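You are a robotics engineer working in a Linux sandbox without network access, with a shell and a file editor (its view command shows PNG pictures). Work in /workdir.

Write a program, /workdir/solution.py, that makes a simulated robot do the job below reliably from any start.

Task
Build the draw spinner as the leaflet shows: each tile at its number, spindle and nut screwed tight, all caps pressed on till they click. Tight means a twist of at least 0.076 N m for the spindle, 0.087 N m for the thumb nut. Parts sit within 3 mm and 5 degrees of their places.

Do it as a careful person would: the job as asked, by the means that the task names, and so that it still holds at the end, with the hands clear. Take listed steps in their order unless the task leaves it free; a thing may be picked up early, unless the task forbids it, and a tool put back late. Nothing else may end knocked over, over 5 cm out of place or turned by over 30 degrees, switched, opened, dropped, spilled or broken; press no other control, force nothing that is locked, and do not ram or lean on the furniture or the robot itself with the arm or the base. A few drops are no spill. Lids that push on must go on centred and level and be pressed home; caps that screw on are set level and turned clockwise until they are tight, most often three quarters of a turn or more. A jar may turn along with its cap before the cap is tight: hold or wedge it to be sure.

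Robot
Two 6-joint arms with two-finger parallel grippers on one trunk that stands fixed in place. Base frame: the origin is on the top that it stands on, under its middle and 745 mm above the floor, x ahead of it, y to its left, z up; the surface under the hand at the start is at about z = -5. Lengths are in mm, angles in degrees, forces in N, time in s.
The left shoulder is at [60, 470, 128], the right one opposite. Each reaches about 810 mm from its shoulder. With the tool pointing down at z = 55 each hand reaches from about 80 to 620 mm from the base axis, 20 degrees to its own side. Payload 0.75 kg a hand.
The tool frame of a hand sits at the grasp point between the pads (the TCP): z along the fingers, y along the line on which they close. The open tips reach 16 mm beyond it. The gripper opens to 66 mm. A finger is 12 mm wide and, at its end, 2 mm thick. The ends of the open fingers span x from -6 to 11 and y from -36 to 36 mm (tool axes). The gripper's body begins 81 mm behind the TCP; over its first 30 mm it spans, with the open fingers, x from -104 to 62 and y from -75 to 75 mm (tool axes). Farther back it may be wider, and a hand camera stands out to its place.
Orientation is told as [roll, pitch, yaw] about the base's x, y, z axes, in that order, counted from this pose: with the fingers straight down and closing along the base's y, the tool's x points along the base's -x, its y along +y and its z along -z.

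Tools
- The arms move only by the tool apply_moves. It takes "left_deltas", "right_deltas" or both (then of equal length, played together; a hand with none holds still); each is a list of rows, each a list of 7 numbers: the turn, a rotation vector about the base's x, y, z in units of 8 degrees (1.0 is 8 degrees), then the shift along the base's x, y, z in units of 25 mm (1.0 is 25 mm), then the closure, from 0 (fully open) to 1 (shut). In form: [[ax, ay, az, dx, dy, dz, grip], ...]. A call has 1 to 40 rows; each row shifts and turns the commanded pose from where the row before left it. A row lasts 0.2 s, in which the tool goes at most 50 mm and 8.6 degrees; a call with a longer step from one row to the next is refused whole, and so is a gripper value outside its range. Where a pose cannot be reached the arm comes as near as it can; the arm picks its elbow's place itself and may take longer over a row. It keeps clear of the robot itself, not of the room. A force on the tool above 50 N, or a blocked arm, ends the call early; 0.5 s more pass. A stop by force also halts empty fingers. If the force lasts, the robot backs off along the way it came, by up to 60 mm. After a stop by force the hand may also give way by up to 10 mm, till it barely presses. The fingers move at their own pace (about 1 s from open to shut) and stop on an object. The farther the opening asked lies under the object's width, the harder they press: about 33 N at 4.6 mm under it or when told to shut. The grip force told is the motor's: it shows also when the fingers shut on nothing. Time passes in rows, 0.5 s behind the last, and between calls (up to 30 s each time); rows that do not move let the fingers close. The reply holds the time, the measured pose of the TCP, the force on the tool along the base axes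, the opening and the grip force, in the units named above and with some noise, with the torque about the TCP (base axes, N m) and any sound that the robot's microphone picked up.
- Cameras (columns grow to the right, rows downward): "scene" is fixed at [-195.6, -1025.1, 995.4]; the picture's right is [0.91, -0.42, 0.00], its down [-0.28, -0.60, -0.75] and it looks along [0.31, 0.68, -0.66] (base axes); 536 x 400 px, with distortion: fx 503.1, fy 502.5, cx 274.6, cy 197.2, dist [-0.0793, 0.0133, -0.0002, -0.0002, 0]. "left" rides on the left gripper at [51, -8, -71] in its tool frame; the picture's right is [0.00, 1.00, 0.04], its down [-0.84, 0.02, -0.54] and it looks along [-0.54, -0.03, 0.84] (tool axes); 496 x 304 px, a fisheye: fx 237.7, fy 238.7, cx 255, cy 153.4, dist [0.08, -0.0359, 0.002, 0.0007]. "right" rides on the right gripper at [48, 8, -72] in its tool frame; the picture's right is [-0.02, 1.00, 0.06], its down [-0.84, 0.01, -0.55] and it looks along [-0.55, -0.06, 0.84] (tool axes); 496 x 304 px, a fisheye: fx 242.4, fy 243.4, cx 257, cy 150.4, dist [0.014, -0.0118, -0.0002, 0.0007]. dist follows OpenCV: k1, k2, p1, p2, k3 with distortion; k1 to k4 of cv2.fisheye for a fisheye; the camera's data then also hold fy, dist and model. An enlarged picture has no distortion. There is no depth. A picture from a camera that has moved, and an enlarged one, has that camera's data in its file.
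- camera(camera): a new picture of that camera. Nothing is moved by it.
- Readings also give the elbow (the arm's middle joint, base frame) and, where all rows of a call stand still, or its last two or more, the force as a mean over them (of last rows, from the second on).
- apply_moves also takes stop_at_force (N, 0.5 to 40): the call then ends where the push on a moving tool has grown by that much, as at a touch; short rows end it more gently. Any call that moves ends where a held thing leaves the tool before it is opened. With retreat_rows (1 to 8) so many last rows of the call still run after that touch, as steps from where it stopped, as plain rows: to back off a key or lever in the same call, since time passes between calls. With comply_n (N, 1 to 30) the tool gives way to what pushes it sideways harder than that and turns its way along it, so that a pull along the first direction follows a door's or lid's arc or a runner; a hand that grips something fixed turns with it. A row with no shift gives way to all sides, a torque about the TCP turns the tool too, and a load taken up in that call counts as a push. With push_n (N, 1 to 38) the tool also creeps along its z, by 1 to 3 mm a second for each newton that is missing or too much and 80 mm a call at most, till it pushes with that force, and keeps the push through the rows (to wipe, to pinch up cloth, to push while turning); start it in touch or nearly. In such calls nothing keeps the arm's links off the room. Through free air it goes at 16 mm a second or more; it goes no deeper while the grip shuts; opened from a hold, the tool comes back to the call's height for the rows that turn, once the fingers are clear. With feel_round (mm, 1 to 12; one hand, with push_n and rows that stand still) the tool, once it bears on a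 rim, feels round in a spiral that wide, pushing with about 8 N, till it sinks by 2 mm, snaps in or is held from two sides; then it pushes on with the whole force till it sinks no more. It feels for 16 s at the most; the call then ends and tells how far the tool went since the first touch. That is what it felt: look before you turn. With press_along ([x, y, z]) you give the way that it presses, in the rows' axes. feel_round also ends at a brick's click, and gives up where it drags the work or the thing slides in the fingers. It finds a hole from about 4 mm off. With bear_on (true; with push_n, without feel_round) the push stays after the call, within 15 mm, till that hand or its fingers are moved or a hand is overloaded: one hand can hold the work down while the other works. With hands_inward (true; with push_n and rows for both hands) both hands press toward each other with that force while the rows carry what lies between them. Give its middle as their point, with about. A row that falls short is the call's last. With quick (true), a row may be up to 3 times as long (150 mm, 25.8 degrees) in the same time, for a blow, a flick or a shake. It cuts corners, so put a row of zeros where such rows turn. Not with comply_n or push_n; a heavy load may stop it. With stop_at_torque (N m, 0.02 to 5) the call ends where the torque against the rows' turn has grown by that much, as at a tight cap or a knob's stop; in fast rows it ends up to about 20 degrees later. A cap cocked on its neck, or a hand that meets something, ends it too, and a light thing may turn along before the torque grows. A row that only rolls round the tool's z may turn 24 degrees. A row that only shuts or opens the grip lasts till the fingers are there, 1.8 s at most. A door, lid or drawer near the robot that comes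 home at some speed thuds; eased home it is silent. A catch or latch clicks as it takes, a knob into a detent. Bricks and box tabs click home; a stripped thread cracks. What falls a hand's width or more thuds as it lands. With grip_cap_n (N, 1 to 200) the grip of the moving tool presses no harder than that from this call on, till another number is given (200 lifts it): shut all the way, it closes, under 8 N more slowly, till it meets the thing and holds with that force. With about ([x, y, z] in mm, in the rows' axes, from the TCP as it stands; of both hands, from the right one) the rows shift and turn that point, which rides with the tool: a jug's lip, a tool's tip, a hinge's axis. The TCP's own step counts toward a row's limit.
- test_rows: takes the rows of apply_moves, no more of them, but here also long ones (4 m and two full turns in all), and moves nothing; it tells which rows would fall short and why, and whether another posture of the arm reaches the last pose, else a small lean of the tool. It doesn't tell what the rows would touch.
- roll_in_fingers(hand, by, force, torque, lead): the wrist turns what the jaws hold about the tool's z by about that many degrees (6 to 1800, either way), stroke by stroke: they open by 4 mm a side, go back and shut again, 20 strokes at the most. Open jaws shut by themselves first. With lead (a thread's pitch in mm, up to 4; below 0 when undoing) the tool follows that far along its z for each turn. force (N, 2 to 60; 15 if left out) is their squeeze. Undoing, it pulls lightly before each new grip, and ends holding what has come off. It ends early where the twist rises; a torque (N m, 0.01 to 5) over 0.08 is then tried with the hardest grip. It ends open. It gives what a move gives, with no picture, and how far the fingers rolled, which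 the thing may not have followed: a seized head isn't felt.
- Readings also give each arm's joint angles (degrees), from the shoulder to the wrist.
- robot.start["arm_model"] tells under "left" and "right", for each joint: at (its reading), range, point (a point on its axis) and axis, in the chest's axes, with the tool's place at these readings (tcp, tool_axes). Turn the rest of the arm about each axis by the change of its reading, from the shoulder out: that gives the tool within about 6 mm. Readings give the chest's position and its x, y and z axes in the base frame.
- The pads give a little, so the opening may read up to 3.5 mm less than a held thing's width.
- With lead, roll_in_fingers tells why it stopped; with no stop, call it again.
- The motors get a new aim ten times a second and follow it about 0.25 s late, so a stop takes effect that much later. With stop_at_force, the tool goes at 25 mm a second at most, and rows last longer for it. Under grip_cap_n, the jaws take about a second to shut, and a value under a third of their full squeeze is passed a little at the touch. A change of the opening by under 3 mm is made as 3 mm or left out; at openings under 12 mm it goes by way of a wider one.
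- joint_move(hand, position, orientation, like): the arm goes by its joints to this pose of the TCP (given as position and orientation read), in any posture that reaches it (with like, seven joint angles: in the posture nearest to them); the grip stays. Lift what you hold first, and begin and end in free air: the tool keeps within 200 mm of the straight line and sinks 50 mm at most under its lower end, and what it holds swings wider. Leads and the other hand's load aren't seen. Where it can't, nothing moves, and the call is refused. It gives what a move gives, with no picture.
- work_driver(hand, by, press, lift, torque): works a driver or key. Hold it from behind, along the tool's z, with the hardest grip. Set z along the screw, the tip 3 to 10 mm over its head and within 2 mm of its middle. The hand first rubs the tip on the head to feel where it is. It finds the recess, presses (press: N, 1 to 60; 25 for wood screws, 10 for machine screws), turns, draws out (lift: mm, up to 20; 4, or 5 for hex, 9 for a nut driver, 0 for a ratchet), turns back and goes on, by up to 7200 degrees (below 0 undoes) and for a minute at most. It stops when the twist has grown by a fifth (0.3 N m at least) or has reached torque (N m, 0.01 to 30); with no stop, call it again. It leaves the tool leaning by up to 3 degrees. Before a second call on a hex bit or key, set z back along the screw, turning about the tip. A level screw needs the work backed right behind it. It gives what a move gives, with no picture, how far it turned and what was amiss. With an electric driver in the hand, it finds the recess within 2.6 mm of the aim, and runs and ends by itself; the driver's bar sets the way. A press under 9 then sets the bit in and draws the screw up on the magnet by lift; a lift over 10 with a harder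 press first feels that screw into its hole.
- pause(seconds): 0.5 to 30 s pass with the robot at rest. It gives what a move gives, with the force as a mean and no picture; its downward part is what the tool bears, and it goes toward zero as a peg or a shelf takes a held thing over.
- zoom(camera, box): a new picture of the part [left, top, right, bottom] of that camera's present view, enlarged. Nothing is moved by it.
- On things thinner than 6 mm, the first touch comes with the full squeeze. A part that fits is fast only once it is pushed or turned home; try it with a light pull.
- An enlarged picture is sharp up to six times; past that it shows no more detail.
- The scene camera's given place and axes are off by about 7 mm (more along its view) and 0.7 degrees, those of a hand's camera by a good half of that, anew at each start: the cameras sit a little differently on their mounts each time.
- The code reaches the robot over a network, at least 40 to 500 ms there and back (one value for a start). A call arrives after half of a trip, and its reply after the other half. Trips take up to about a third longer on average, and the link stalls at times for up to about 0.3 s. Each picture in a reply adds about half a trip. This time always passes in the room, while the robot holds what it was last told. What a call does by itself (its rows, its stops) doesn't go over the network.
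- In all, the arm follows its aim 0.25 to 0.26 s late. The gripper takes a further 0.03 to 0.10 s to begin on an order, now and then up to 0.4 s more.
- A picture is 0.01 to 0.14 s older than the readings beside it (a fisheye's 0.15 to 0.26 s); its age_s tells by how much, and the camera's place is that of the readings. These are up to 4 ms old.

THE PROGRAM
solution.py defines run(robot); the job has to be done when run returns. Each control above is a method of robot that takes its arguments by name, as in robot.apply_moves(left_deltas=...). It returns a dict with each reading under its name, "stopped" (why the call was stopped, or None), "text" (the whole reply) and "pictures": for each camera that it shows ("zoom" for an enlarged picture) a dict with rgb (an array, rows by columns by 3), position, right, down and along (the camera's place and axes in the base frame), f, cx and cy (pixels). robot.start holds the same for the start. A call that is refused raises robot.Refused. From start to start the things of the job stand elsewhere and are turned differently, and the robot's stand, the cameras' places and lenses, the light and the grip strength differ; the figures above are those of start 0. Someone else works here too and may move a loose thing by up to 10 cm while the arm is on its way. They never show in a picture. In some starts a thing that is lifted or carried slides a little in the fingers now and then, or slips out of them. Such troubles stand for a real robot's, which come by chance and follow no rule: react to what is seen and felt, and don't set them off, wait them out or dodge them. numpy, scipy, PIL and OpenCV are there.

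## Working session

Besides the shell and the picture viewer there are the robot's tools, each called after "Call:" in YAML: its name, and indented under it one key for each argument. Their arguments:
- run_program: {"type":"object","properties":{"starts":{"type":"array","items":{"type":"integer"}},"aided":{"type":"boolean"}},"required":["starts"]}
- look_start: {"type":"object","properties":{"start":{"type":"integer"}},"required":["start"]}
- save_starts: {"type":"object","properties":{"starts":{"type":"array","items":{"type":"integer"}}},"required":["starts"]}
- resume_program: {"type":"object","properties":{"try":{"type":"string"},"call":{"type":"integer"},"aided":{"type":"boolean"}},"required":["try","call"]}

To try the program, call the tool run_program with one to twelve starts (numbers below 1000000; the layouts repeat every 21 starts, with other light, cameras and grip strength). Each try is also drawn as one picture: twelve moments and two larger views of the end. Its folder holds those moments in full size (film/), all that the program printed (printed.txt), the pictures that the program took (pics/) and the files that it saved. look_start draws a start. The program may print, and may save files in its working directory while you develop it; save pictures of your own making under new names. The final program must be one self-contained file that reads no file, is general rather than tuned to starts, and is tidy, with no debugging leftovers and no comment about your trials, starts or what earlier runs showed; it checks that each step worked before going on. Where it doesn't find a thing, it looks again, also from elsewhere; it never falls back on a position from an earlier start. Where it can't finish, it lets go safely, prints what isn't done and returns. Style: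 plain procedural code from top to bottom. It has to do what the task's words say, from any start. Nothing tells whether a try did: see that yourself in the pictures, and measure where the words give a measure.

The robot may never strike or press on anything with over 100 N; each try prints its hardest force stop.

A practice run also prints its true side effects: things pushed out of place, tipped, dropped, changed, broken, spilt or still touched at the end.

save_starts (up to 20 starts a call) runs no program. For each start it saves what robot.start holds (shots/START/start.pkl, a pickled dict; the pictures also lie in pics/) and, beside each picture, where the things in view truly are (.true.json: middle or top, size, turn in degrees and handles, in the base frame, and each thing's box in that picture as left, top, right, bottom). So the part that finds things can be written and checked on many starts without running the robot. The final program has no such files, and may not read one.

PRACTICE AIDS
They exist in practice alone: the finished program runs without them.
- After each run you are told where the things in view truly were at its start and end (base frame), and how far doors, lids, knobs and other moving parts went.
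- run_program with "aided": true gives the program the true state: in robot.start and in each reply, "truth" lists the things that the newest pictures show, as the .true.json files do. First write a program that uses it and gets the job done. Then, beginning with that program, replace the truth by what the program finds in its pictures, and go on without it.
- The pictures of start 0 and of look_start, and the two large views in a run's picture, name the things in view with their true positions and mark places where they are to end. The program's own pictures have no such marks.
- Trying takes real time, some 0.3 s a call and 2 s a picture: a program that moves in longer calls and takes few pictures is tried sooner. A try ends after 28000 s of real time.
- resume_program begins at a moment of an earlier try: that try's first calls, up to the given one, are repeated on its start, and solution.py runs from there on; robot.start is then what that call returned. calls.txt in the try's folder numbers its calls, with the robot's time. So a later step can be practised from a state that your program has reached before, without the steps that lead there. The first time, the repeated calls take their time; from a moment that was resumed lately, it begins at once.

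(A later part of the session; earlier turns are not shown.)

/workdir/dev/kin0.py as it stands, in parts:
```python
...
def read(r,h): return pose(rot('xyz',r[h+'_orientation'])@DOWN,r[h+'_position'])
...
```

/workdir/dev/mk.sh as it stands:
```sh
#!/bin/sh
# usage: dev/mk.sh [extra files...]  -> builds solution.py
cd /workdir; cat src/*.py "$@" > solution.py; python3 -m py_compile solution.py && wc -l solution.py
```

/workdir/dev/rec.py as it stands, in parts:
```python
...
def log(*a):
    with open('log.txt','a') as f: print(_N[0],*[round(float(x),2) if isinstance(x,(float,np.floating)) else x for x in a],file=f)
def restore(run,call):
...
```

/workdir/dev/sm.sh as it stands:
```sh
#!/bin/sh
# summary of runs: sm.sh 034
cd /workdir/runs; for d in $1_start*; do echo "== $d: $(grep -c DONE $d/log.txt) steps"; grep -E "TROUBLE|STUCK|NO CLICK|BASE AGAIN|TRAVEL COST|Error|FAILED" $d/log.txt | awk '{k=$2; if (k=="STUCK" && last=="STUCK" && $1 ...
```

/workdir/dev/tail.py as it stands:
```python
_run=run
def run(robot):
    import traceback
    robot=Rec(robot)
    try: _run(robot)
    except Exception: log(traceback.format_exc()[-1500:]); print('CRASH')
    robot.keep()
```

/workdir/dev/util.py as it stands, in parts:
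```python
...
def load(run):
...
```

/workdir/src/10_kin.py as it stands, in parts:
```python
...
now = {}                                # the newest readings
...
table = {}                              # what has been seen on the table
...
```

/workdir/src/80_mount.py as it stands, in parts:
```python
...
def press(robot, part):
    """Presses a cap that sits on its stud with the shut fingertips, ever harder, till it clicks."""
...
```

Call:
run_program:
  starts: [100005,100006,100007,100008,100009,100010,100011,100012,100013,100014,100015,100016]
  aided: true

```text
start 100005: the program ran to its end; ended at 1647 s after 1042 calls; force stops 0; side effects: none; picture: runs/043_start100005/film.png
truly, at the start (base frame, mm): yellow team tile middle [256.0, 333.0, 1.0], turned -147.0 degrees; green team tile middle [386.0, 224.0, 1.0], turned 81.0 degrees; red team tile middle [513.0, 398.0, 1.0], turned 35.0 degrees; blue team tile middle [263.0, 437.0, 1.0], turned -48.0 degrees; purple team tile middle [493.0, 261.0, 1.0], turned 59.0 degrees; ball bearing middle [404.0, -249.0, -1.0], turned -15.0 degrees; spinner arrow middle [108.0, -283.0, 4.0], turned -166.0 degrees; white spacer middle [466.0, -171.0, -1.0], turned 174.0 degrees; brass stud cap middle [296.0, -129.0, 0.0], turned 170.0 degrees; brass stud cap middle [373.0, -196.0, 0.0], turned -94.0 degrees; brass stud cap middle [134.0, -133.0, 0.0], turned -26.0 degrees; brass stud cap middle [302.0, -311.0, 0.0], turned 161.0 degrees; brass stud cap middle [290.0, -196.0, 0.0], turned -52.0 degrees; spindle middle [418.0, -186.0, 38.0], turned -87.0 degrees; thumb nut middle [252.0, -259.0, 0.0], turned 64.0 degrees; green end cap middle [148.0, -335.0, 2.0], turned -157.0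 degrees
truly, at the end (base frame, mm): yellow team tile middle [284.0, 38.0, 26.0], turned -101.0 degrees; green team tile middle [340.0, 92.0, 26.0], turned -172.0 degrees; red team tile middle [408.0, 55.0, 26.0], turned 115.0 degrees; blue team tile middle [394.0, -22.0, 26.0], turned 44.0 degrees; purple team tile middle [317.0, -32.0, 26.0], turned -29.0 degrees; ball bearing middle [349.0, 26.0, 48.0], turned 20.0 degrees; spinner arrow middle [355.0, 20.0, 63.0], turned -47.0 degrees; white spacer middle [348.0, 26.0, 78.0], turned 164.0 degrees; brass stud cap middle [338.0, 106.0, 40.0], turned -152.0 degrees; brass stud cap middle [421.0, 61.0, 40.0], turned -114.0 degrees; brass stud cap middle [270.0, 41.0, 40.0], turned 84.0 degrees; brass stud cap middle [404.0, -32.0, 40.0], turned -36.0 degrees; brass stud cap middle [311.0, -44.0, 40.0], turned -65.0 degrees; spindle middle [349.0, 26.0, 63.0], turned 138.0 degrees; thumb nut middle [349.0, 26.0, 90.0], turned -88.0 degrees; green end cap middle [349.0, 26.0, 108.0], turned -18.0 degrees
The spinner is built.

start 100006: the program ran to its end; ended at 1943 s after 1088 calls; force stops 0; side effects: none; picture: runs/043_start100006/film.png
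truly, at the start (base frame, mm): yellow team tile middle [474.0, 320.0, 4.0], turned 24.0 degrees; green team tile middle [541.0, -343.0, 4.0], turned 57.0 degrees; red team tile middle [273.0, 256.0, 4.0], turned -110.0 degrees; blue team tile middle [454.0, 220.0, 4.0], turned -79.0 degrees; purple team tile middle [120.0, 126.0, 4.0], turned 122.0 degrees; ball bearing middle [256.0, -339.0, 2.0], turned -25.0 degrees; spinner arrow middle [233.0, 396.0, 7.0], turned 42.0 degrees; white spacer middle [240.0, -137.0, 2.0], turned 14.0 degrees; brass stud cap middle [113.0, -201.0, 4.0], turned 3.0 degrees; brass stud cap middle [320.0, -463.0, 4.0], turned 148.0 degrees; brass stud cap middle [143.0, -223.0, 4.0], turned -75.0 degrees; brass stud cap middle [505.0, -116.0, 4.0], turned 83.0 degrees; brass stud cap middle [308.0, -326.0, 4.0], turned -132.0 degrees; spindle middle [486.0, -154.0, 41.0], turned -72.0 degrees; thumb nut middle [194.0, -340.0, 3.0], turned -68.0 degrees; green end cap middle [345.0, -385.0, 5.0], turned 139.0 degrees
truly, at the end (base frame, mm): yellow team tile middle [274.0, 20.0, 29.0], turned -79.0 degrees; green team tile middle [307.0, 90.0, 29.0], turned -151.0 degrees; red team tile middle [384.0, 80.0, 29.0], turned 137.0 degrees; blue team tile middle [398.0, 3.0, 29.0], turned 65.0 degrees; purple team tile middle [330.0, -34.0, 29.0], turned -7.0 degrees; ball bearing middle [338.0, 32.0, 51.0], turned 121.0 degrees; spinner arrow middle [347.0, 28.0, 66.0], turned -26.0 degrees; white spacer middle [338.0, 32.0, 81.0], turned -3.0 degrees; brass stud cap middle [300.0, 102.0, 43.0], turned -14.0 degrees; brass stud cap middle [411.0, -3.0, 43.0], turned -26.0 degrees; brass stud cap middle [393.0, 90.0, 43.0], turned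 -42.0 degrees; brass stud cap middle [328.0, -47.0, 43.0], turned -104.0 degrees; brass stud cap middle [260.0, 17.0, 43.0], turned -105.0 degrees; spindle middle [338.0, 32.0, 66.0], turned 90.0 degrees; thumb nut middle [338.0, 32.0, 93.0], turned 153.0 degrees; green end cap middle [338.0, 32.0, 110.0], turned -72.0 degrees
166 s: the tile is no longer where it was
The spinner is built.

start 100007: the program ran to its end; ended at 2043 s after 1171 calls; force stops 1, the hardest at 50 N; side effects: none; picture: runs/043_start100007/film.png
truly, at the start (base frame, mm): yellow team tile middle [364.0, 372.0, -2.0], turned 9.0 degrees; green team tile middle [356.0, 225.0, -2.0], turned 76.0 degrees; red team tile middle [471.0, 240.0, -2.0], turned 99.0 degrees; blue team tile middle [166.0, 298.0, -2.0], turned -37.0 degrees; purple team tile middle [531.0, 331.0, -2.0], turned -16.0 degrees; ball bearing middle [153.0, -195.0, -4.0], turned 166.0 degrees; spinner arrow middle [573.0, -318.0, 1.0], turned -35.0 degrees; white spacer middle [247.0, -412.0, -4.0], turned -19.0 degrees; brass stud cap middle [254.0, -141.0, -2.0], turned 23.0 degrees; brass stud cap middle [199.0, -147.0, -2.0], turned 117.0 degrees; brass stud cap middle [199.0, -261.0, -2.0], turned -72.0 degrees; brass stud cap middle [114.0, -263.0, -2.0], turned 27.0 degrees; brass stud cap middle [338.0, -244.0, -2.0], turned -3.0 degrees; spindle middle [388.0, -170.0, 1.0], turned 134.0 degrees; thumb nut middle [405.0, -281.0, -3.0], turned -165.0 degrees; green end cap middle [257.0, -332.0, -1.0], turned 161.0 degrees
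truly, at the end (base frame, mm): yellow team tile middle [293.0, 43.0, 23.0], turned -123.0 degrees; green team tile middle [366.0, 70.0, 23.0], turned 164.0 degrees; red team tile middle [414.0, 10.0, 23.0], turned 93.0 degrees; blue team tile middle [372.0, -54.0, 23.0], turned 20.0 degrees; purple team tile middle [296.0, -33.0, 23.0], turned -52.0 degrees; ball bearing middle [348.0, 8.0, 45.0], turned -138.0 degrees; spinner arrow middle [351.0, -1.0, 60.0], turned -70.0 degrees; white spacer middle [349.0, 7.0, 75.0], turned -127.0 degrees; brass stud cap middle [286.0, -42.0, 37.0], turned -180.0 degrees; brass stud cap middle [282.0, 52.0, 37.0], turned 118.0 degrees; brass stud cap middle [429.0, 11.0, 37.0], turned 68.0 degrees; brass stud cap middle [377.0, -68.0, 37.0], turned 22.0 degrees; brass stud cap middle [370.0, 85.0, 37.0], turned 87.0 degrees; spindle middle [349.0, 7.0, 60.0], turned 52.0 degrees; thumb nut middle [349.0, 7.0, 87.0], turned 20.0 degrees; green end cap middle [349.0, 7.0, 104.0], turned 37.0 degrees
684 s: the stud cap is no longer where it was
960 s: the left arm was stopped: stopped in row 2 (left hand): the force on the tool passed its limit at 50 N (the readings are from after the stop); the commanded pose is now the measured one
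The spinner is built.

start 100008: the program ran to its end; ended at 1586 s after 995 calls; force stops 0; side effects: none; picture: runs/043_start100008/film.png
truly, at the start (base frame, mm): yellow team tile middle [293.0, 352.0, 4.0], turned 78.0 degrees; green team tile middle [350.0, -373.0, 4.0], turned 110.0 degrees; red team tile middle [89.0, 175.0, 4.0], turned -152.0 degrees; blue team tile middle [83.0, 290.0, 4.0], turned -177.0 degrees; purple team tile middle [232.0, 199.0, 4.0], turned -95.0 degrees; ball bearing middle [201.0, -435.0, 2.0], turned 46.0 degrees; spinner arrow middle [320.0, 202.0, 7.0], turned -113.0 degrees; white spacer middle [125.0, -269.0, 2.0], turned 139.0 degrees; brass stud cap middle [185.0, -222.0, 4.0], turned -102.0 degrees; brass stud cap middle [289.0, -316.0, 4.0], turned -8.0 degrees; brass stud cap middle [32.0, -321.0, 4.0], turned 68.0 degrees; brass stud cap middle [153.0, -359.0, 4.0], turned 5.0 degrees; brass stud cap middle [365.0, -244.0, 4.0], turned -145.0 degrees; spindle middle [291.0, -193.0, 7.0], turned 32.0 degrees; thumb nut middle [147.0, -318.0, 3.0], turned -24.0 degrees; green end cap middle [81.0, -308.0, 5.0], turned -47.0 degrees
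truly, at the end (base frame, mm): yellow team tile middle [168.0, -40.0, 29.0], turned -74.0 degrees; green team tile middle [194.0, 32.0, 29.0], turned -146.0 degrees; red team tile middle [271.0, 31.0, 29.0], turned 143.0 degrees; blue team tile middle [293.0, -43.0, 29.0], turned 71.0 degrees; purple team tile middle [229.0, -87.0, 29.0], turned -2.0 degrees; ball bearing middle [230.0, -22.0, 51.0], turned 18.0 degrees; spinner arrow middle [239.0, -25.0, 66.0], turned -19.0 degrees; white spacer middle [230.0, -22.0, 81.0], turned -158.0 degrees; brass stud cap middle [186.0, 45.0, 43.0], turned -82.0 degrees; brass stud cap middle [280.0, 42.0, 43.0], turned -92.0 degrees; brass stud cap middle [306.0, -48.0, 43.0], turned -114.0 degrees; brass stud cap middle [229.0, -101.0, 43.0], turned -41.0 degrees; brass stud cap middle [154.0, -44.0, 43.0], turned -99.0 degrees; spindle middle [231.0, -21.0, 66.0], turned 133.0 degrees; thumb nut middle [231.0, -21.0, 93.0], turned -125.0 degrees; green end cap middle [231.0, -21.0, 110.0], turned -153.0 degrees
The spinner is built.

start 100009: the program ran to its end; ended at 2164 s after 1165 calls; force stops 0; side effects: none; picture: runs/043_start100009/film.png
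truly, at the start (base frame, mm): yellow team tile middle [234.0, 483.0, 6.0], turned -89.0 degrees; green team tile middle [443.0, 210.0, 6.0], turned -107.0 degrees; red team tile middle [350.0, 362.0, 6.0], turned -122.0 degrees; blue team tile middle [367.0, 223.0, 6.0], turned -106.0 degrees; purple team tile middle [253.0, 258.0, 6.0], turned 100.0 degrees; ball bearing middle [477.0, 100.0, 4.0], turned -42.0 degrees; spinner arrow middle [470.0, -290.0, 9.0], turned -97.0 degrees; white spacer middle [195.0, -305.0, 4.0], turned 83.0 degrees; brass stud cap middle [150.0, -60.0, 6.0], turned 89.0 degrees; brass stud cap middle [84.0, -46.0, 6.0], turned 86.0 degrees; brass stud cap middle [83.0, -154.0, 6.0], turned 53.0 degrees; brass stud cap middle [160.0, -225.0, 6.0], turned 93.0 degrees; brass stud cap middle [236.0, -208.0, 6.0], turned -66.0 degrees; spindle middle [293.0, -204.0, 9.0], turned 61.0 degrees; thumb nut middle [325.0, -288.0, 5.0], turned -146.0 degrees; green end cap middle [334.0, -379.0, 7.0], turned 155.0 degrees
truly, at the end (base frame, mm): yellow team tile middle [285.0, 23.0, 31.0], turned -113.0 degrees; green team tile middle [351.0, 62.0, 31.0], turned 175.0 degrees; red team tile middle [410.0, 12.0, 31.0], turned 103.0 degrees; blue team tile middle [379.0, -60.0, 31.0], turned 31.0 degrees; purple team tile middle [301.0, -54.0, 31.0], turned -41.0 degrees; ball bearing middle [345.0, -3.0, 53.0], turned -6.0 degrees; spinner arrow middle [349.0, -11.0, 68.0], turned -59.0 degrees; white spacer middle [345.0, -4.0, 83.0], turned -47.0 degrees; brass stud cap middle [271.0, 28.0, 45.0], turned 126.0 degrees; brass stud cap middle [292.0, -64.0, 45.0], turned -74.0 degrees; brass stud cap middle [352.0, 76.0, 45.0], turned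 34.0 degrees; brass stud cap middle [386.0, -72.0, 45.0], turned 78.0 degrees; brass stud cap middle [423.0, 15.0, 45.0], turned -37.0 degrees; spindle middle [345.0, -3.0, 68.0], turned -8.0 degrees; thumb nut middle [345.0, -3.0, 95.0], turned 41.0 degrees; green end cap middle [345.0, -3.0, 112.0], turned -93.0 degrees
423 s: the tile is no longer where it was
1227 s: the right arm was stopped: stopped in row 5 (right hand): the held thing left the tool; the commanded pose is now the measured one
The spinner is built.

start 100010: the program ran to its end; ended at 2381 s after 1208 calls; force stops 0; side effects: none; picture: runs/043_start100010/film.png
truly, at the start (base frame, mm): yellow team tile middle [287.0, 284.0, 3.0], turned 102.0 degrees; green team tile middle [442.0, 192.0, 3.0], turned 102.0 degrees; red team tile middle [102.0, 129.0, 3.0], turned 59.0 degrees; blue team tile middle [352.0, 161.0, 3.0], turned -59.0 degrees; purple team tile middle [471.0, 380.0, 3.0], turned 147.0 degrees; ball bearing middle [479.0, -362.0, 1.0], turned 80.0 degrees; spinner arrow middle [566.0, -295.0, 6.0], turned 172.0 degrees; white spacer middle [131.0, -359.0, 1.0], turned 131.0 degrees; brass stud cap middle [299.0, -197.0, 2.0], turned -52.0 degrees; brass stud cap middle [187.0, -187.0, 2.0], turned 167.0 degrees; brass stud cap middle [294.0, -339.0, 2.0], turned 132.0 degrees; brass stud cap middle [423.0, -349.0, 2.0], turned 12.0 degrees; brass stud cap middle [351.0, -412.0, 2.0], turned 147.0 degrees; spindle middle [446.0, -229.0, 5.0], turned -91.0 degrees; thumb nut middle [482.0, 74.0, 2.0], turned -103.0 degrees; green end cap middle [349.0, -327.0, 4.0], turned 128.0 degrees
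truly, at the end (base frame, mm): yellow team tile middle [328.0, -66.0, 28.0], turned -88.0 degrees; green team tile middle [370.0, -2.0, 28.0], turned -160.0 degrees; red team tile middle [445.0, -23.0, 28.0], turned 128.0 degrees; blue team tile middle [448.0, -100.0, 28.0], turned 57.0 degrees; purple team tile middle [375.0, -127.0, 28.0], turned -15.0 degrees; ball bearing middle [393.0, -63.0, 50.0], turned 114.0 degrees; spinner arrow middle [401.0, -69.0, 65.0], turned -33.0 degrees; white spacer middle [393.0, -63.0, 80.0], turned 14.0 degrees; brass stud cap middle [456.0, -14.0, 42.0], turned -71.0 degrees; brass stud cap middle [459.0, -108.0, 42.0], turned 149.0 degrees; brass stud cap middle [371.0, -141.0, 42.0], turned 146.0 degrees; brass stud cap middle [365.0, 11.0, 42.0], turned 106.0 degrees; brass stud cap middle [313.0, -67.0, 42.0], turned -166.0 degrees; spindle middle [393.0, -63.0, 65.0], turned 86.0 degrees; thumb nut middle [393.0, -63.0, 92.0], turned 22.0 degrees; green end cap middle [393.0, -63.0, 108.0], turned -125.0 degrees
331 s: the left arm was stopped: stopped in row 5 (left hand): the held thing left the tool; the commanded pose is now the measured one
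1994 s: the thumb nut sits askew in the fingers
The spinner is built.

start 100011: the program ran to its end; ended at 1903 s after 1074 calls; force stops 0; side effects: none; picture: runs/043_start100011/film.png
truly, at the start (base frame, mm): yellow team tile middle [371.0, 282.0, 5.0], turned -103.0 degrees; green team tile middle [499.0, 308.0, 5.0], turned 80.0 degrees; red team tile middle [192.0, 184.0, 5.0], turned -90.0 degrees; blue team tile middle [545.0, 196.0, 5.0], turned -73.0 degrees; purple team tile middle [425.0, -392.0, 5.0], turned -93.0 degrees; ball bearing middle [252.0, -511.0, 3.0], turned -157.0 degrees; spinner arrow middle [340.0, 136.0, 8.0], turned -77.0 degrees; white spacer middle [107.0, -161.0, 3.0], turned 148.0 degrees; brass stud cap middle [126.0, -362.0, 4.0], turned 111.0 degrees; brass stud cap middle [488.0, -195.0, 4.0], turned 12.0 degrees; brass stud cap middle [200.0, -339.0, 4.0], turned 135.0 degrees; brass stud cap middle [167.0, -350.0, 4.0], turned 169.0 degrees; brass stud cap middle [320.0, -466.0, 4.0], turned -54.0 degrees; spindle middle [339.0, -279.0, 7.0], turned 169.0 degrees; thumb nut middle [268.0, -372.0, 4.0], turned -91.0 degrees; green end cap middle [143.0, -288.0, 6.0], turned -132.0 degrees
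truly, at the end (base frame, mm): yellow team tile middle [308.0, -103.0, 30.0], turned -81.0 degrees; green team tile middle [343.0, -32.0, 30.0], turned -153.0 degrees; red team tile middle [420.0, -46.0, 30.0], turned 135.0 degrees; blue team tile middle [432.0, -121.0, 30.0], turned 63.0 degrees; purple team tile middle [362.0, -157.0, 30.0], turned -9.0 degrees; ball bearing middle [373.0, -92.0, 52.0], turned -149.0 degrees; spinner arrow middle [381.0, -96.0, 67.0], turned -27.0 degrees; white spacer middle [373.0, -92.0, 82.0], turned 142.0 degrees; brass stud cap middle [361.0, -171.0, 44.0], turned 86.0 degrees; brass stud cap middle [337.0, -21.0, 44.0], turned 173.0 degrees; brass stud cap middle [430.0, -35.0, 44.0], turned 13.0 degrees; brass stud cap middle [444.0, -128.0, 44.0], turned 35.0 degrees; brass stud cap middle [294.0, -104.0, 44.0], turned -1.0 degrees; spindle middle [373.0, -92.0, 67.0], turned -70.0 degrees; thumb nut middle [373.0, -92.0, 94.0], turned 87.0 degrees; green end cap middle [373.0, -92.0, 110.0], turned 161.0 degrees
508 s: the tile is no longer where it was
The spinner is built.

start 100012: the program ran to its end; ended at 1931 s after 991 calls; force stops 0; side effects: none; picture: runs/043_start100012/film.png
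truly, at the start (base frame, mm): yellow team tile middle [235.0, 180.0, 0.0], turned 4.0 degrees; green team tile middle [375.0, 165.0, 0.0], turned 97.0 degrees; red team tile middle [468.0, 198.0, 0.0], turned -111.0 degrees; blue team tile middle [428.0, 368.0, 0.0], turned 18.0 degrees; purple team tile middle [259.0, 352.0, 0.0], turned 19.0 degrees; ball bearing middle [222.0, -308.0, -2.0], turned -40.0 degrees; spinner arrow middle [339.0, -386.0, 3.0], turned -48.0 degrees; white spacer middle [87.0, -321.0, -2.0], turned -157.0 degrees; brass stud cap middle [154.0, -173.0, -1.0], turned 46.0 degrees; brass stud cap middle [57.0, -83.0, -1.0], turned -155.0 degrees; brass stud cap middle [90.0, -162.0, -1.0], turned 128.0 degrees; brass stud cap middle [162.0, -317.0, -1.0], turned -149.0 degrees; brass stud cap middle [239.0, -414.0, -1.0], turned -172.0 degrees; spindle middle [275.0, -175.0, 2.0], turned -117.0 degrees; thumb nut middle [450.0, -215.0, -1.0], turned -99.0 degrees; green end cap middle [64.0, -281.0, 1.0], turned 56.0 degrees
truly, at the end (base frame, mm): yellow team tile middle [224.0, 10.0, 25.0], turned -102.0 degrees; green team tile middle [281.0, 63.0, 25.0], turned -174.0 degrees; red team tile middle [348.0, 23.0, 25.0], turned 113.0 degrees; blue team tile middle [331.0, -53.0, 25.0], turned 42.0 degrees; purple team tile middle [255.0, -60.0, 25.0], turned -30.0 degrees; ball bearing middle [288.0, -3.0, 47.0], turned 97.0 degrees; spinner arrow middle [294.0, -10.0, 62.0], turned -49.0 degrees; white spacer middle [288.0, -4.0, 77.0], turned -50.0 degrees; brass stud cap middle [210.0, 14.0, 39.0], turned 48.0 degrees; brass stud cap middle [247.0, -72.0, 39.0], turned 86.0 degrees; brass stud cap middle [280.0, 76.0, 39.0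], turned 178.0 degrees; brass stud cap middle [341.0, -63.0, 39.0], turned 162.0 degrees; brass stud cap middle [361.0, 29.0, 39.0], turned 73.0 degrees; spindle middle [288.0, -3.0, 62.0], turned -38.0 degrees; thumb nut middle [288.0, -3.0, 89.0], turned -67.0 degrees; green end cap middle [288.0, -3.0, 105.0], turned -63.0 degrees
The spinner is built.

start 100013: the program ran to its end; ended at 1773 s after 969 calls; force stops 0; side effects: none; picture: runs/043_start100013/film.png
truly, at the start (base frame, mm): yellow team tile middle [461.0, 167.0, 3.0], turned -120.0 degrees; green team tile middle [354.0, 173.0, 3.0], turned 78.0 degrees; red team tile middle [389.0, 299.0, 3.0], turned 136.0 degrees; blue team tile middle [527.0, -269.0, 3.0], turned -29.0 degrees; purple team tile middle [84.0, 195.0, 3.0], turned 161.0 degrees; ball bearing middle [269.0, -321.0, 1.0], turned -32.0 degrees; spinner arrow middle [261.0, 323.0, 6.0], turned -7.0 degrees; white spacer middle [45.0, -308.0, 1.0], turned 116.0 degrees; brass stud cap middle [226.0, -198.0, 2.0], turned 61.0 degrees; brass stud cap middle [296.0, -465.0, 2.0], turned 64.0 degrees; brass stud cap middle [50.0, -243.0, 2.0], turned -18.0 degrees; brass stud cap middle [174.0, -306.0, 2.0], turned -117.0 degrees; brass stud cap middle [78.0, -131.0, 2.0], turned 58.0 degrees; spindle middle [281.0, -253.0, 40.0], turned -76.0 degrees; thumb nut middle [326.0, -239.0, 2.0], turned -89.0 degrees; green end cap middle [219.0, -417.0, 4.0], turned 83.0 degrees
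truly, at the end (base frame, mm): yellow team tile middle [274.0, -44.0, 28.0], turned -100.0 degrees; green team tile middle [330.0, 9.0, 28.0], turned -172.0 degrees; red team tile middle [399.0, -28.0, 28.0], turned 116.0 degrees; blue team tile middle [385.0, -105.0, 28.0], turned 44.0 degrees; purple team tile middle [308.0, -115.0, 28.0], turned -28.0 degrees; ball bearing middle [339.0, -57.0, 50.0], turned -28.0 degrees; spinner arrow middle [345.0, -63.0, 65.0], turned -46.0 degrees; white spacer middle [340.0, -57.0, 80.0], turned -44.0 degrees; brass stud cap middle [328.0, 23.0, 42.0], turned -156.0 degrees; brass stud cap middle [411.0, -22.0, 42.0], turned -121.0 degrees; brass stud cap middle [394.0, -114.0, 42.0], turned -64.0 degrees; brass stud cap middle [301.0, -127.0, 42.0], turned 155.0 degrees; brass stud cap middle [260.0, -42.0, 42.0], turned 78.0 degrees; spindle middle [339.0, -57.0, 65.0], turned 95.0 degrees; thumb nut middle [339.0, -57.0, 92.0], turned 79.0 degrees; green end cap middle [339.0, -57.0, 108.0], turned 13.0 degrees
The spinner is built.

start 100014: the program ran to its end; ended at 1662 s after 956 calls; force stops 0; side effects: none; picture: runs/043_start100014/film.png
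truly, at the start (base frame, mm): yellow team tile middle [459.0, 317.0, 7.0], turned 1.0 degrees; green team tile middle [519.0, 111.0, 7.0], turned -90.0 degrees; red team tile middle [173.0, 348.0, 7.0], turned 133.0 degrees; blue team tile middle [164.0, 109.0, 7.0], turned -2.0 degrees; purple team tile middle [451.0, -417.0, 7.0], turned -35.0 degrees; ball bearing middle [211.0, -380.0, 5.0], turned 90.0 degrees; spinner arrow middle [417.0, 174.0, 10.0], turned -134.0 degrees; white spacer middle [320.0, -295.0, 5.0], turned 101.0 degrees; brass stud cap middle [237.0, -212.0, 7.0], turned 174.0 degrees; brass stud cap middle [198.0, -281.0, 7.0], turned -30.0 degrees; brass stud cap middle [441.0, -207.0, 7.0], turned 6.0 degrees; brass stud cap middle [132.0, -333.0, 7.0], turned -172.0 degrees; brass stud cap middle [186.0, -58.0, 7.0], turned 15.0 degrees; spindle middle [370.0, -238.0, 10.0], turned 10.0 degrees; thumb nut middle [442.0, -520.0, 6.0], turned -128.0 degrees; green end cap middle [197.0, -425.0, 8.0], turned 1.0 degrees
truly, at the end (base frame, mm): yellow team tile middle [284.0, -106.0, 32.0], turned -69.0 degrees; green team tile middle [304.0, -31.0, 32.0], turned -140.0 degrees; red team tile middle [382.0, -26.0, 32.0], turned 148.0 degrees; blue team tile middle [410.0, -98.0, 32.0], turned 76.0 degrees; purple team tile middle [349.0, -147.0, 32.0], turned 3.0 degrees; ball bearing middle [345.0, -82.0, 54.0], turned 66.0 degrees; spinner arrow middle [355.0, -84.0, 69.0], turned -15.0 degrees; white spacer middle [346.0, -82.0, 84.0], turned 152.0 degrees; brass stud cap middle [295.0, -20.0, 46.0], turned -177.0 degrees; brass stud cap middle [423.0, -102.0, 46.0], turned -29.0 degrees; brass stud cap middle [389.0, -14.0,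 46.0], turned 2.0 degrees; brass stud cap middle [351.0, -161.0, 46.0], turned 99.0 degrees; brass stud cap middle [271.0, -111.0, 46.0], turned 5.0 degrees; spindle middle [346.0, -82.0, 69.0], turned 140.0 degrees; thumb nut middle [346.0, -82.0, 96.0], turned 101.0 degrees; green end cap middle [346.0, -82.0, 113.0], turned 173.0 degrees
224 s: the tile is no longer where it was
The spinner is built.

start 100015: the program ran to its end; ended at 1742 s after 1049 calls; force stops 0; side effects: none; picture: runs/043_start100015/film.png
truly, at the start (base frame, mm): yellow team tile middle [309.0, 367.0, -2.0], turned -102.0 degrees; green team tile middle [183.0, 349.0, -2.0], turned -114.0 degrees; red team tile middle [293.0, 200.0, -2.0], turned 100.0 degrees; blue team tile middle [439.0, -266.0, -2.0], turned -63.0 degrees; purple team tile middle [383.0, 250.0, -2.0], turned -76.0 degrees; ball bearing middle [203.0, -347.0, -4.0], turned 50.0 degrees; spinner arrow middle [21.0, 144.0, 1.0], turned 41.0 degrees; white spacer middle [415.0, -109.0, -4.0], turned -135.0 degrees; brass stud cap middle [79.0, -137.0, -3.0], turned 82.0 degrees; brass stud cap middle [86.0, -178.0, -3.0], turned -120.0 degrees; brass stud cap middle [122.0, -225.0, -3.0], turned 11.0 degrees; brass stud cap middle [253.0, -272.0, -3.0], turned 17.0 degrees; brass stud cap middle [316.0, -388.0, -3.0], turned 106.0 degrees; spindle middle [320.0, -209.0, 0.0], turned -148.0 degrees; thumb nut middle [114.0, 17.0, -3.0], turned 139.0 degrees; green end cap middle [205.0, -425.0, -1.0], turned -46.0 degrees
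truly, at the end (base frame, mm): yellow team tile middle [208.0, -37.0, 23.0], turned -77.0 degrees; green team tile middle [239.0, 36.0, 23.0], turned -149.0 degrees; red team tile middle [316.0, 29.0, 23.0], turned 138.0 degrees; blue team tile middle [333.0, -48.0, 23.0], turned 67.0 degrees; purple team tile middle [266.0, -86.0, 23.0], turned -5.0 degrees; ball bearing middle [272.0, -22.0, 45.0], turned 153.0 degrees; spinner arrow middle [280.0, -25.0, 60.0], turned -23.0 degrees; white spacer middle [273.0, -22.0, 75.0], turned -168.0 degrees; brass stud cap middle [325.0, 39.0, 37.0], turned 11.0 degrees; brass stud cap middle [194.0, -39.0, 37.0], turned -136.0 degrees; brass stud cap middle [265.0, -101.0, 37.0], turned -10.0 degrees; brass stud cap middle [231.0, 47.0, 37.0], turned -101.0 degrees; brass stud cap middle [346.0, -53.0, 37.0], turned 143.0 degrees; spindle middle [272.0, -21.0, 60.0], turned 110.0 degrees; thumb nut middle [272.0, -21.0, 87.0], turned -10.0 degrees; green end cap middle [272.0, -21.0, 103.0], turned -74.0 degrees
245 s: the tile is no longer where it was
The spinner is built.

start 100016: the program ran to its end; ended at 1682 s after 999 calls; force stops 0; side effects: none; picture: runs/043_start100016/film.png
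truly, at the start (base frame, mm): yellow team tile middle [153.0, -234.0, 4.0], turned -86.0 degrees; green team tile middle [242.0, 243.0, 4.0], turned 66.0 degrees; red team tile middle [456.0, 458.0, 4.0], turned -165.0 degrees; blue team tile middle [115.0, 185.0, 4.0], turned 5.0 degrees; purple team tile middle [413.0, 215.0, 4.0], turned 48.0 degrees; ball bearing middle [427.0, -184.0, 2.0], turned -151.0 degrees; spinner arrow middle [54.0, 293.0, 7.0], turned 26.0 degrees; white spacer middle [329.0, -439.0, 2.0], turned 49.0 degrees; brass stud cap middle [105.0, -132.0, 4.0], turned 144.0 degrees; brass stud cap middle [376.0, -291.0, 4.0], turned 11.0 degrees; brass stud cap middle [301.0, -473.0, 4.0], turned -26.0 degrees; brass stud cap middle [337.0, -246.0, 4.0], turned -53.0 degrees; brass stud cap middle [453.0, -240.0, 4.0], turned -94.0 degrees; spindle middle [500.0, -149.0, 41.0], turned -65.0 degrees; thumb nut middle [419.0, -277.0, 3.0], turned -85.0 degrees; green end cap middle [302.0, -368.0, 6.0], turned -155.0 degrees
truly, at the end (base frame, mm): yellow team tile middle [279.0, 2.0, 29.0], turned -81.0 degrees; green team tile middle [313.0, 72.0, 29.0], turned -153.0 degrees; red team tile middle [390.0, 59.0, 29.0], turned 135.0 degrees; blue team tile middle [402.0, -17.0, 29.0], turned 63.0 degrees; purple team tile middle [334.0, -53.0, 29.0], turned -9.0 degrees; ball bearing middle [343.0, 12.0, 51.0], turned -142.0 degrees; spinner arrow middle [352.0, 8.0, 66.0], turned -27.0 degrees; white spacer middle [343.0, 12.0, 81.0], turned -106.0 degrees; brass stud cap middle [307.0, 84.0, 43.0], turned -160.0 degrees; brass stud cap middle [265.0, 0.0, 43.0], turned 49.0 degrees; brass stud cap middle [415.0, -23.0, 43.0], turned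 -112.0 degrees; brass stud cap middle [400.0, 69.0, 43.0], turned 7.0 degrees; brass stud cap middle [331.0, -66.0, 43.0], turned -62.0 degrees; spindle middle [344.0, 13.0, 66.0], turned 12.0 degrees; thumb nut middle [344.0, 13.0, 93.0], turned 141.0 degrees; green end cap middle [344.0, 13.0, 110.0], turned 35.0 degrees
621 s: the stud cap is no longer where it was
The spinner is built.
```

```bash
cd /workdir/dev; ./sm.sh 043; awk '/DONE thumb/{f=1} f' ../runs/043_start100005/log.txt | cut -c1-170
```

```text
== 043_start100005: 16 steps
== 043_start100006: 16 steps
95 TROUBLE the tile is no longer where it was [([-339.9, -224.6, -18.1], 21.0, 0)]
1048 BASE AGAIN [-0.1 -0.1 -2.2  1.1 -0.8  0.1]
== 043_start100007: 16 steps
186 BASE AGAIN [ 0.1  0.  -0.   0.1 -0.5  0.1]
335  STUCK [-0.  -0.   4.6] [1.1, 1.8, 1.2]
350  STUCK [0.3 0.9 5.3] [0.4, 0.7, 2.6]
354 BASE AGAIN [-0.2 -0.1 -0.1 -0.2  0.4  0.1]
427 TROUBLE the stud cap is no longer where it was [([-57.9, 75.7, 20.6], 117.0, 0)]
592 TROUBLE the left arm was stopped: stopped in row 2 (left hand): the force on the tool passed its limit at 50 N (the readings are from after the st
1153  NO CLICK 43.52 [-0.7  1.9 -2.5] [-0.1, 1.6, 42.2] [ 0.2  0.1  0.6 -0.4 -0.2  0. ]
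== 043_start100008: 16 steps
954  STUCK [0.5 0.4 6.6] [-1.3, -2.0, 0.5]
== 043_start100009: 16 steps
250 TROUBLE the tile is no longer where it was [([-251.1, -200.5, -18.2], 118.0, 0)]
430  STUCK [ 0.8 -0.1  5.1] [0.3, -0.6, 2.1]
715 TROUBLE the right arm was stopped: DROP [([16.4, 208.8, -15.2], 82.0, 98)]
== 043_start100010: 16 steps
176 TROUBLE the left arm was stopped: DROP [([-179.3, 326.9, -17.9], 51.0, 0)]
1036 TROUBLE the thumb nut sits askew in the fingers [([-6.5, 0.2, 98.1], 34.0, 4)]
== 043_start100011: 16 steps
297 TROUBLE the tile is no longer where it was [([220.3, 19.5, -16.4], -95.0, 0)]
== 043_start100012: 16 steps
433  STUCK [-0.   0.5  4.5] [3.3, 5.6, 3.4]
635  STUCK [-0.7  0.1  1.6] [-0.9, -1.1, 4.7]
== 043_start100013: 16 steps
== 043_start100014: 16 steps
130 TROUBLE the tile is no longer where it was [([14.1, -286.7, -16.6], -87.0, 0)]
== 043_start100015: 16 steps
152 TROUBLE the tile is no longer where it was [([242.6, -198.5, -18.3], -104.0, 0)]
873  STUCK [-0.4  0.2  9.8] [1.0, 2.0, 2.0]
== 043_start100016: 16 steps
403 TROUBLE the stud cap is no longer where it was [([-57.3, 77.6, 21.9], -159.0, 0)]
626  STUCK [ 0.3 -0.5  1.8] [-5.6, -10.0, -2.9]
942  STUCK [-0.7 -0.1  6.1] [-4.1, -5.6, -0.2]
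961  STUCK [-0.   0.4  5.9] [3.3, 4.9, 7.9]
965 BASE AGAIN [0.1 0.  0.  0.1 0.7 0.4]
989 DONE thumb nut  1568.8 [([1.8, -1.2, 72.2], -88.0, 0)]
989 PLAN None 139.36 end cap None right 139.36 139.36 lean 20 None [ 147.4 -335.    -7.8] [350.6  24.5  97.8]
995  close [ 0.  -0.   0.   0.6  1.2  1.2] 0.9 1.0
997     settle [-0.8 -0.5 -0.9] 2.74
997     lower [-0.8 -0.5 17.1] [ 0.  0. 18.] -0.79
998     lower [-0.7 -0.3 16. ] [ 0.2  0.  16. ] 0.84
999     lower [-0.5 -0.  13.6] [ 0.3  0.  13.9] 0.57
1000     lower [-1.  -0.2 11.5] [ 0.3  0.  11.9] 1.32
1001     lower [-0.7 -0.2 10.1] [0.5 0.  9.9] -0.04
1002     lower [-0.6  0.2  7.9] [0.7 0.  7.9] 1.25
1003     lower [-0.2  0.9  5.8] [0.7 0.  5.9] 1.14
1004     lower [-0.4  0.2  3.7] [ 0.7 -0.2  3.9] 0.69
1005     lower [-0.7 -0.2  1.6] [ 0.7 -0.2  2. ] 1.93
1006     lower [-0.4  0.1  0.5] [ 0.8 -0.2  0.3] 0.68
1006  at [-0.4  0.1  0.5]
1008  shut 18.9 33.5 [ 0.6 -0.4  0.  -0.3  0.3 -0.3]
1014  held 18.9 [-0.   0.5  0.   0.1  0.  -0.1] 0.87 0.95 0.84
1015  base [-0.1  0.2  0.2  0.2 -2.1 -0.1] [81 81 52 52]
1017     settle [-0.   0.4 -1. ] 4.11
1017  over [-0.   0.4 -1. ] 2.22
1017     lower [-0.   0.4  7.5] [0.  0.  8.5] 0.56
1018     lower [-0.4 -0.9  0.2] [0.  0.  3.4] -4.09
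1018     lower [-0.4 -0.9  4.7] [0.  0.  7.9] -4.09
1019     lower [0.1 0.1 3. ] [0.  0.2 3.2] -0.03
1020     lower [0.1 0.3 1.7] [0.  0.2 0.2] 2.79
1021     lower [0.1 0.4 1.6] [ 0.   0.2 -1.5] 2.89
1022     lower [0.1 0.4 1.4] [ 0.   0.2 -3.2] 6.43
1023  ON [-0.1  0.   0. ] [-1.7, -2.8, 2.7]
1023  ON [-0.1  0.   0. ] [-1.7, -2.8, 2.7]
1024 ! apply_moves heard: snap
1026  after [ 0.  -0.3  0.4] 0.98 1.0
1031  base [ 0.1  0.  -0.1  0.9  0.8 -0.3] [77 79 52 52]
1033     settle [ 0.8  1.2 -1.3] 0.42
1034     settle [-0.3 -0.2  0.5] 1.35
1034     lower [-0.3 -0.2  7.5] [0. 0. 7.] -1.9
1035     lower [-0.3 -0.6  5.1] [0. 0. 3.] 0.9
1036     lower [-0.2 -0.5  2.6] [ 0.   0.1 -0.9] 6.94
1037  touch left lean 3.08 [-0.4 -0.3  0.6] 1.58
1038   push 12 [-0.5 -0.3  0.6] [6.1, -9.7, 19.1]
1038  PRESSED 12 [-0.5 -0.3  0.6] [6.1, -9.7, 19.1] [-0.   0.1  0.2 -0.  -0.2  0.1]
1041 DONE end cap  1642.0 [([0.7, 0.1, 90.2], -18.0, 0)]
```

```bash
cd /workdir/dev; cat > sn.py <<'E'
exec(open("lib.py").read())
import sys
for n,name,kw,r,t in load('043_start100005'):
    if n>=1015 and r.get('truth'):
        print(n,name,[(x['centre'],x['tilt'],x['foot_top_z']) for x in r['truth'] if 'end cap' in x['name'] or 'nut' in x['name']],r.get('heard'),r.get('right_force'),r.get('right_width'))
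E
python3 sn.py; cd ../runs; for f in 0{33,34,36,40,43}_*/log.txt; do awk -v f=$f '/heard: snap/{n=$1; getline; if ($2!="push") print f, n, substr($0,1,100)}' $f; done; echo; grep -h PRESSED 0{33,34,36,40,43}_*/log.txt | awk '{print int($3/6)*6}' | sort -n | uniq -c;  awk '/DONE thumb/{f=1} f' 043_start100007/log.txt | grep -v "settle\|lower\|stops so far" | cut -c1-170
```

```text
1015 zoom [([349.0, 26.0, 90.0], 0, [84.0, 96.0]), ([347.0, 26.0, 122.0], 0, [113.0, 130.0])] None None None
1016 apply_moves [([349.0, 26.0, 90.0], 0, [84.0, 96.0]), ([346.0, 27.0, 125.0], 0, [116.0, 133.0])] None [-7.3, -14.0, -3.1] 18.9
1017 apply_moves [([349.0, 26.0, 90.0], 0, [84.0, 96.0]), ([349.0, 27.0, 118.0], 0, [109.0, 127.0])] None [1.0, 2.0, 4.1] 18.9
1018 apply_moves [([349.0, 26.0, 90.0], 0, [84.0, 96.0]), ([349.0, 26.0, 111.0], 0, [102.0, 119.0])] None [-3.8, -9.0, -0.4] 18.9
1019 apply_moves [([349.0, 26.0, 90.0], 0, [84.0, 96.0]), ([349.0, 26.0, 109.0], 0, [100.0, 117.0])] None [1.0, 0.6, 3.5] 18.9
1020 apply_moves [([349.0, 26.0, 90.0], 0, [84.0, 96.0]), ([349.0, 27.0, 107.0], 0, [99.0, 116.0])] None [1.0, 1.3, 6.3] 18.9
1021 apply_moves [([349.0, 26.0, 90.0], 0, [84.0, 96.0]), ([349.0, 27.0, 107.0], 0, [99.0, 116.0])] None [1.6, 1.2, 6.4] 18.9
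1022 apply_moves [([349.0, 26.0, 90.0], 0, [84.0, 96.0]), ([349.0, 27.0, 107.0], 0, [99.0, 116.0])] None [1.4, 3.5, 9.9] 18.9
1023 apply_moves [([349.0, 26.0, 90.0], 0, [84.0, 96.0]), ([349.0, 26.0, 107.0], 0, [99.0, 116.0])] None [-1.7, -2.8, 2.7] 18.9
1024 apply_moves [([349.0, 26.0, 90.0], 0, [84.0, 96.0]), ([349.0, 26.0, 108.0], 0, [99.0, 116.0])] snap [0.4, -0.2, 1.1] 32.9
1025 apply_moves [([349.0, 26.0, 90.0], 0, [84.0, 96.0]), ([349.0, 26.0, 108.0], 0, [99.0, 116.0])] None [1.0, 0.8, -4.3] 32.9
1026 zoom [([349.0, 26.0, 90.0], 0, [84.0, 96.0]), ([349.0, 26.0, 108.0], 0, [99.0, 116.0])] None None None
1027 apply_moves [([349.0, 26.0, 90.0], 0, [84.0, 96.0]), ([349.0, 26.0, 108.0], 0, [99.0, 116.0])] None [7.2, 1.1, 3.1] 32.9
1028 apply_moves [([349.0, 26.0, 90.0], 0, [84.0, 96.0]), ([349.0, 26.0, 108.0], 0, [99.0, 116.0])] None [6.9, 2.1, 2.6] 32.9
1029 apply_moves [([349.0, 26.0, 90.0], 0, [84.0, 96.0]), ([349.0, 26.0, 108.0], 0, [99.0, 116.0])] None [7.6, 2.2, 2.5] 32.9
1030 joint_move [([349.0, 26.0, 90.0], 0, [84.0, 96.0]), ([349.0, 26.0, 108.0], 0, [99.0, 116.0])] None [8.1, 1.6, 1.0] 32.9
1031 zoom [([349.0, 26.0, 90.0], 0, [84.0, 96.0]), ([349.0, 26.0, 108.0], 0, [99.0, 116.0])] None None None
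1032 apply_moves [([349.0, 26.0, 90.0], 0, [84.0, 96.0]), ([349.0, 26.0, 108.0], 0, [99.0, 116.0])] None [7.6, 0.5, 2.7] 32.9
1033 apply_moves [([349.0, 26.0, 90.0], 0, [84.0, 96.0]), ([349.0, 26.0, 108.0], 0, [99.0, 116.0])] None [7.2, 1.3, 2.2] 32.9
1034 apply_moves [([349.0, 26.0, 90.0], 0, [84.0, 96.0]), ([349.0, 26.0, 108.0], 0, [99.0, 116.0])] None [7.0, 2.0, 2.2] 32.9
1035 apply_moves [([349.0, 26.0, 90.0], 0, [84.0, 96.0]), ([349.0, 26.0, 108.0], 0, [99.0, 116.0])] None [7.4, 1.5, 2.3] 32.9
1036 apply_moves [([349.0, 26.0, 90.0], 0, [84.0, 96.0]), ([349.0, 26.0, 108.0], 0, [99.0, 116.0])] None [7.2, 1.3, 2.5] 32.9
1037 apply_moves [([349.0, 26.0, 90.0], 0, [84.0, 96.0]), ([349.0, 26.0, 108.0], 0, [99.0, 116.0])] None [7.0, 1.7, 1.5] 32.9
1038 apply_moves [([349.0, 26.0, 90.0], 0, [84.0, 96.0]), ([349.0, 26.0, 107.0], 0, [99.0, 116.0])] None [6.8, 2.0, 1.8] 32.9
1039 apply_moves [([349.0, 26.0, 90.0], 0, [84.0, 96.0]), ([349.0, 26.0, 108.0], 0, [99.0, 116.0])] None [7.5, 0.8, 1.8] 32.9
1040 apply_moves [([349.0, 26.0, 90.0], 0, [84.0, 96.0]), ([349.0, 26.0, 108.0], 0, [99.0, 116.0])] None [7.0, 1.0, 3.0] 32.9
1041 camera [([349.0, 26.0, 90.0], 0, [84.0, 96.0]), ([349.0, 26.0, 108.0], 0, [99.0, 116.0])] None None None
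1042 apply_moves [([349.0, 26.0, 90.0], 0, [84.0, 96.0]), ([349.0, 26.0, 108.0], 0, [99.0, 116.0])] None [7.2, 1.6, 2.0] 32.9
034_start52/log.txt 413 413     lower [-0.2  0.1  0.8] [-0.6 -0.3 -6.2] 5.33
036_start53/log.txt 437 437     lower [-0.   0.7  1. ] [-0.1 -0.  -0.4] 3.73
036_start58/log.txt 323 323     lower [-0.3  0.2  1. ] [-0.   0.  -0.2] 3.83
036_start58/log.txt 373 373     lower [-0.2  0.1  0.9] [ 0.  -0.4 -2. ] 5.52
036_start58/log.txt 455 455     lower [-0.5  0.7  0.2] [-0.1 -0.1 -2.9] 8.21
036_start58/log.txt 517 517     lower [ 0.4 -0.   0.9] [ 0.  -0.  -4.4] 7.63
040_start68/log.txt 1044 1044     lower [ 1.2 -1.4  0.8] [-0.   0.1 -1.4] 4.81
040_start70/log.txt 520 521 TROUBLE the left arm was stopped: stopped in row 3 (left hand): the force on the tool passed its
040_start71/log.txt 365 365     lower [0.7 0.5 0.8] [ 0.   0.  -3.5] 5.98
040_start72/log.txt 374 374     lower [0.1 0.4 1. ] [-0.  -0.  -2.4] 5.4
043_start100005/log.txt 1024 1026  after [ 0.  -0.3  0.4] 0.98 1.0
043_start100007/log.txt 591 592 TROUBLE the left arm was stopped: stopped in row 2 (left hand): the force on the tool passed its
043_start100012/log.txt 347 347  touch right lean 0.24 [ 0.1  0.5 -0.6] 1.41
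043_start100012/log.txt 397 397     lower [ 0.8 -0.9  0.4] [-0.3  0.1 -1.1] 0.12
043_start100012/log.txt 472 472  touch left lean 0.2 [-0.5  0.3 -1.5] 1.55
043_start100013/log.txt 949 949     lower [-0.   0.4  0.2] [ 0.  -0.2 -4.3] 4.64
043_start100014/log.txt 422 422     lower [0.1 0.2 0.6] [ 0.  -0.  -1.4] 4.24
043_start100014/log.txt 467 467  ON [ 0.8  0.4 -1. ] [-0.4, -2.2, 0.0]

     78 12
     39 18
     77 24
     42 30
      2 36
      1 54
1096 DONE thumb nut  1918.7 [([-2.9, 3.5, 70.6], 20.0, 0)]
1096 PLAN None 70.94 end cap None right 70.94 70.94 lean 10 None [ 259.2 -329.2   -9.4] [348.5  11.5  96.4]
1101  close [ 0.1 -0.1 -0.   0.1 -0.1 -0.1] 0.91 1.0
1110  at [ 0.9  0.1 -0.2]
1112  shut 19.1 33.0 [ 0.3 -0.5 -0.   0.2 -0.2 -0. ]
1118  held 19.1 [-0.   0.  -0.   0.   0.  -0.1] 0.77 0.9 0.78
1119  base [ 0.1  0.   0.  -0.3  0.3 -0. ] [84 85 52 52]
1121  over [ 0.3 -0.3  0.8] 1.86
1126  ON [-0.5 -0.5 -0.2] [-5.4, -7.7, -2.1]
1126  ON [-0.5 -0.5 -0.2] [-5.4, -7.7, -2.1]
1129  after [-0.   0.1  0.2] 0.95 1.0
1134  base [ 0.  -0.  -0.  -0.  -0.6 -0. ] [60 60 51 51]
1144  touch left lean 6.02 [-0.   0.5 -0.4] 1.68
1145   push 12 [-0.2  0.8 -0.7] [6.8, -11.4, 18.3]
1146   push 18.0 [-0.3  0.9 -1.1] [1.0, -1.0, 18.0]
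1147   push 24.0 [-0.7  1.5 -2.2] [2.5, -2.9, 26.1]
1148   push 30.0 [-0.6  1.5 -2.3] [7.6, -11.6, 32.5]
1149   push 36.0 [-0.6  1.5 -2.4] [7.8, -10.4, 38.4]
1150   push 39.46 [-0.6  1.7 -2.4] [3.9, -3.0, 39.7]
1151   push 43.46 [-0.7  1.7 -2.5] [7.1, -10.1, 47.5]
1152   push 40.46 [-0.7  1.7 -2.5] [2.7, -3.2, 42.5]
1153   push 41.75 [-0.7  1.9 -2.5] [-0.1, 1.6, 42.2]
1153  NO CLICK 43.52 [-0.7  1.9 -2.5] [-0.1, 1.6, 42.2] [ 0.2  0.1  0.6 -0.4 -0.2  0. ]
1158  base [ 0.1  0.   0.  -0.1  0.1 -0.1] [60 61 50 53]
1164  touch left lean 6.07 [ 0.6 -0.2 -1.6] 1.69
1165   push 12 [ 0.5 -0.1 -1.9] [1.9, -3.6, 15.3]
1166   push 18.0 [ 0.6 -0.1 -2.1] [2.6, -3.2, 19.6]
1167   push 24.0 [ 0.6 -0.1 -2.2] [4.4, -5.3, 25.5]
1167  PRESSED 24.0 [ 0.6 -0.1 -2.2] [4.4, -5.3, 25.5] [ 0.   0.1  0.3 -0.1 -0.3  0.1]
1170 DONE end cap  2037.7 [([-2.5, 3.7, 87.6], 37.0, 0)]
```

```bash
cd /workdir; cat > dev/ex15.py <<'E'
def run(robot):
    now.update(robot.start); restore('043_start100005',1041); table['tried']=[]
    part=[p for p in table['parts'] if p['kind']=='end cap'][0]; part['sounds']=0
    try: press(robot,part)
    except Trouble as e: log(e)
E
dev/mk.sh dev/rec.py dev/ex15.py dev/tail.py
```

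```text
1860 solution.py
```

Call:
resume_program:
  try: "043_start100005"
  call: 1041
  aided: true

```text
start 100005: the program ran to its end; ended at 1752 s after 84 calls; force stops 1, the hardest at 50 N; side effects: none; picture: runs/044_start100005/film.png
truly, at the start (base frame, mm): yellow team tile middle [256.0, 333.0, 1.0], turned -147.0 degrees; green team tile middle [386.0, 224.0, 1.0], turned 81.0 degrees; red team tile middle [513.0, 398.0, 1.0], turned 35.0 degrees; blue team tile middle [263.0, 437.0, 1.0], turned -48.0 degrees; purple team tile middle [493.0, 261.0, 1.0], turned 59.0 degrees; ball bearing middle [404.0, -249.0, -1.0], turned -15.0 degrees; spinner arrow middle [108.0, -283.0, 4.0], turned -166.0 degrees; white spacer middle [466.0, -171.0, -1.0], turned 174.0 degrees; brass stud cap middle [296.0, -129.0, 0.0], turned 170.0 degrees; brass stud cap middle [373.0, -196.0, 0.0], turned -94.0 degrees; brass stud cap middle [134.0, -133.0, 0.0], turned -26.0 degrees; brass stud cap middle [302.0, -311.0, 0.0], turned 161.0 degrees; brass stud cap middle [290.0, -196.0, 0.0], turned -52.0 degrees; spindle middle [418.0, -186.0, 38.0], turned -87.0 degrees; thumb nut middle [252.0, -259.0, 0.0], turned 64.0 degrees; green end cap middle [148.0, -335.0, 2.0], turned -157.0 degrees
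truly, at the end (base frame, mm): yellow team tile middle [284.0, 38.0, 26.0], turned -101.0 degrees; green team tile middle [340.0, 92.0, 26.0], turned -172.0 degrees; red team tile middle [408.0, 55.0, 26.0], turned 115.0 degrees; blue team tile middle [394.0, -22.0, 26.0], turned 44.0 degrees; purple team tile middle [317.0, -32.0, 26.0], turned -29.0 degrees; ball bearing middle [349.0, 26.0, 48.0], turned 20.0 degrees; spinner arrow middle [355.0, 20.0, 63.0], turned -47.0 degrees; white spacer middle [348.0, 26.0, 78.0], turned 164.0 degrees; brass stud cap middle [338.0, 106.0, 40.0], turned -152.0 degrees; brass stud cap middle [421.0, 61.0, 40.0], turned -114.0 degrees; brass stud cap middle [270.0, 41.0, 40.0], turned 84.0 degrees; brass stud cap middle [404.0, -32.0, 40.0], turned -36.0 degrees; brass stud cap middle [311.0, -44.0, 40.0], turned -65.0 degrees; spindle middle [349.0, 26.0, 63.0], turned 138.0 degrees; thumb nut middle [349.0, 26.0, 90.0], turned -88.0 degrees; green end cap middle [349.0, 26.0, 108.0], turned -17.0 degrees
```

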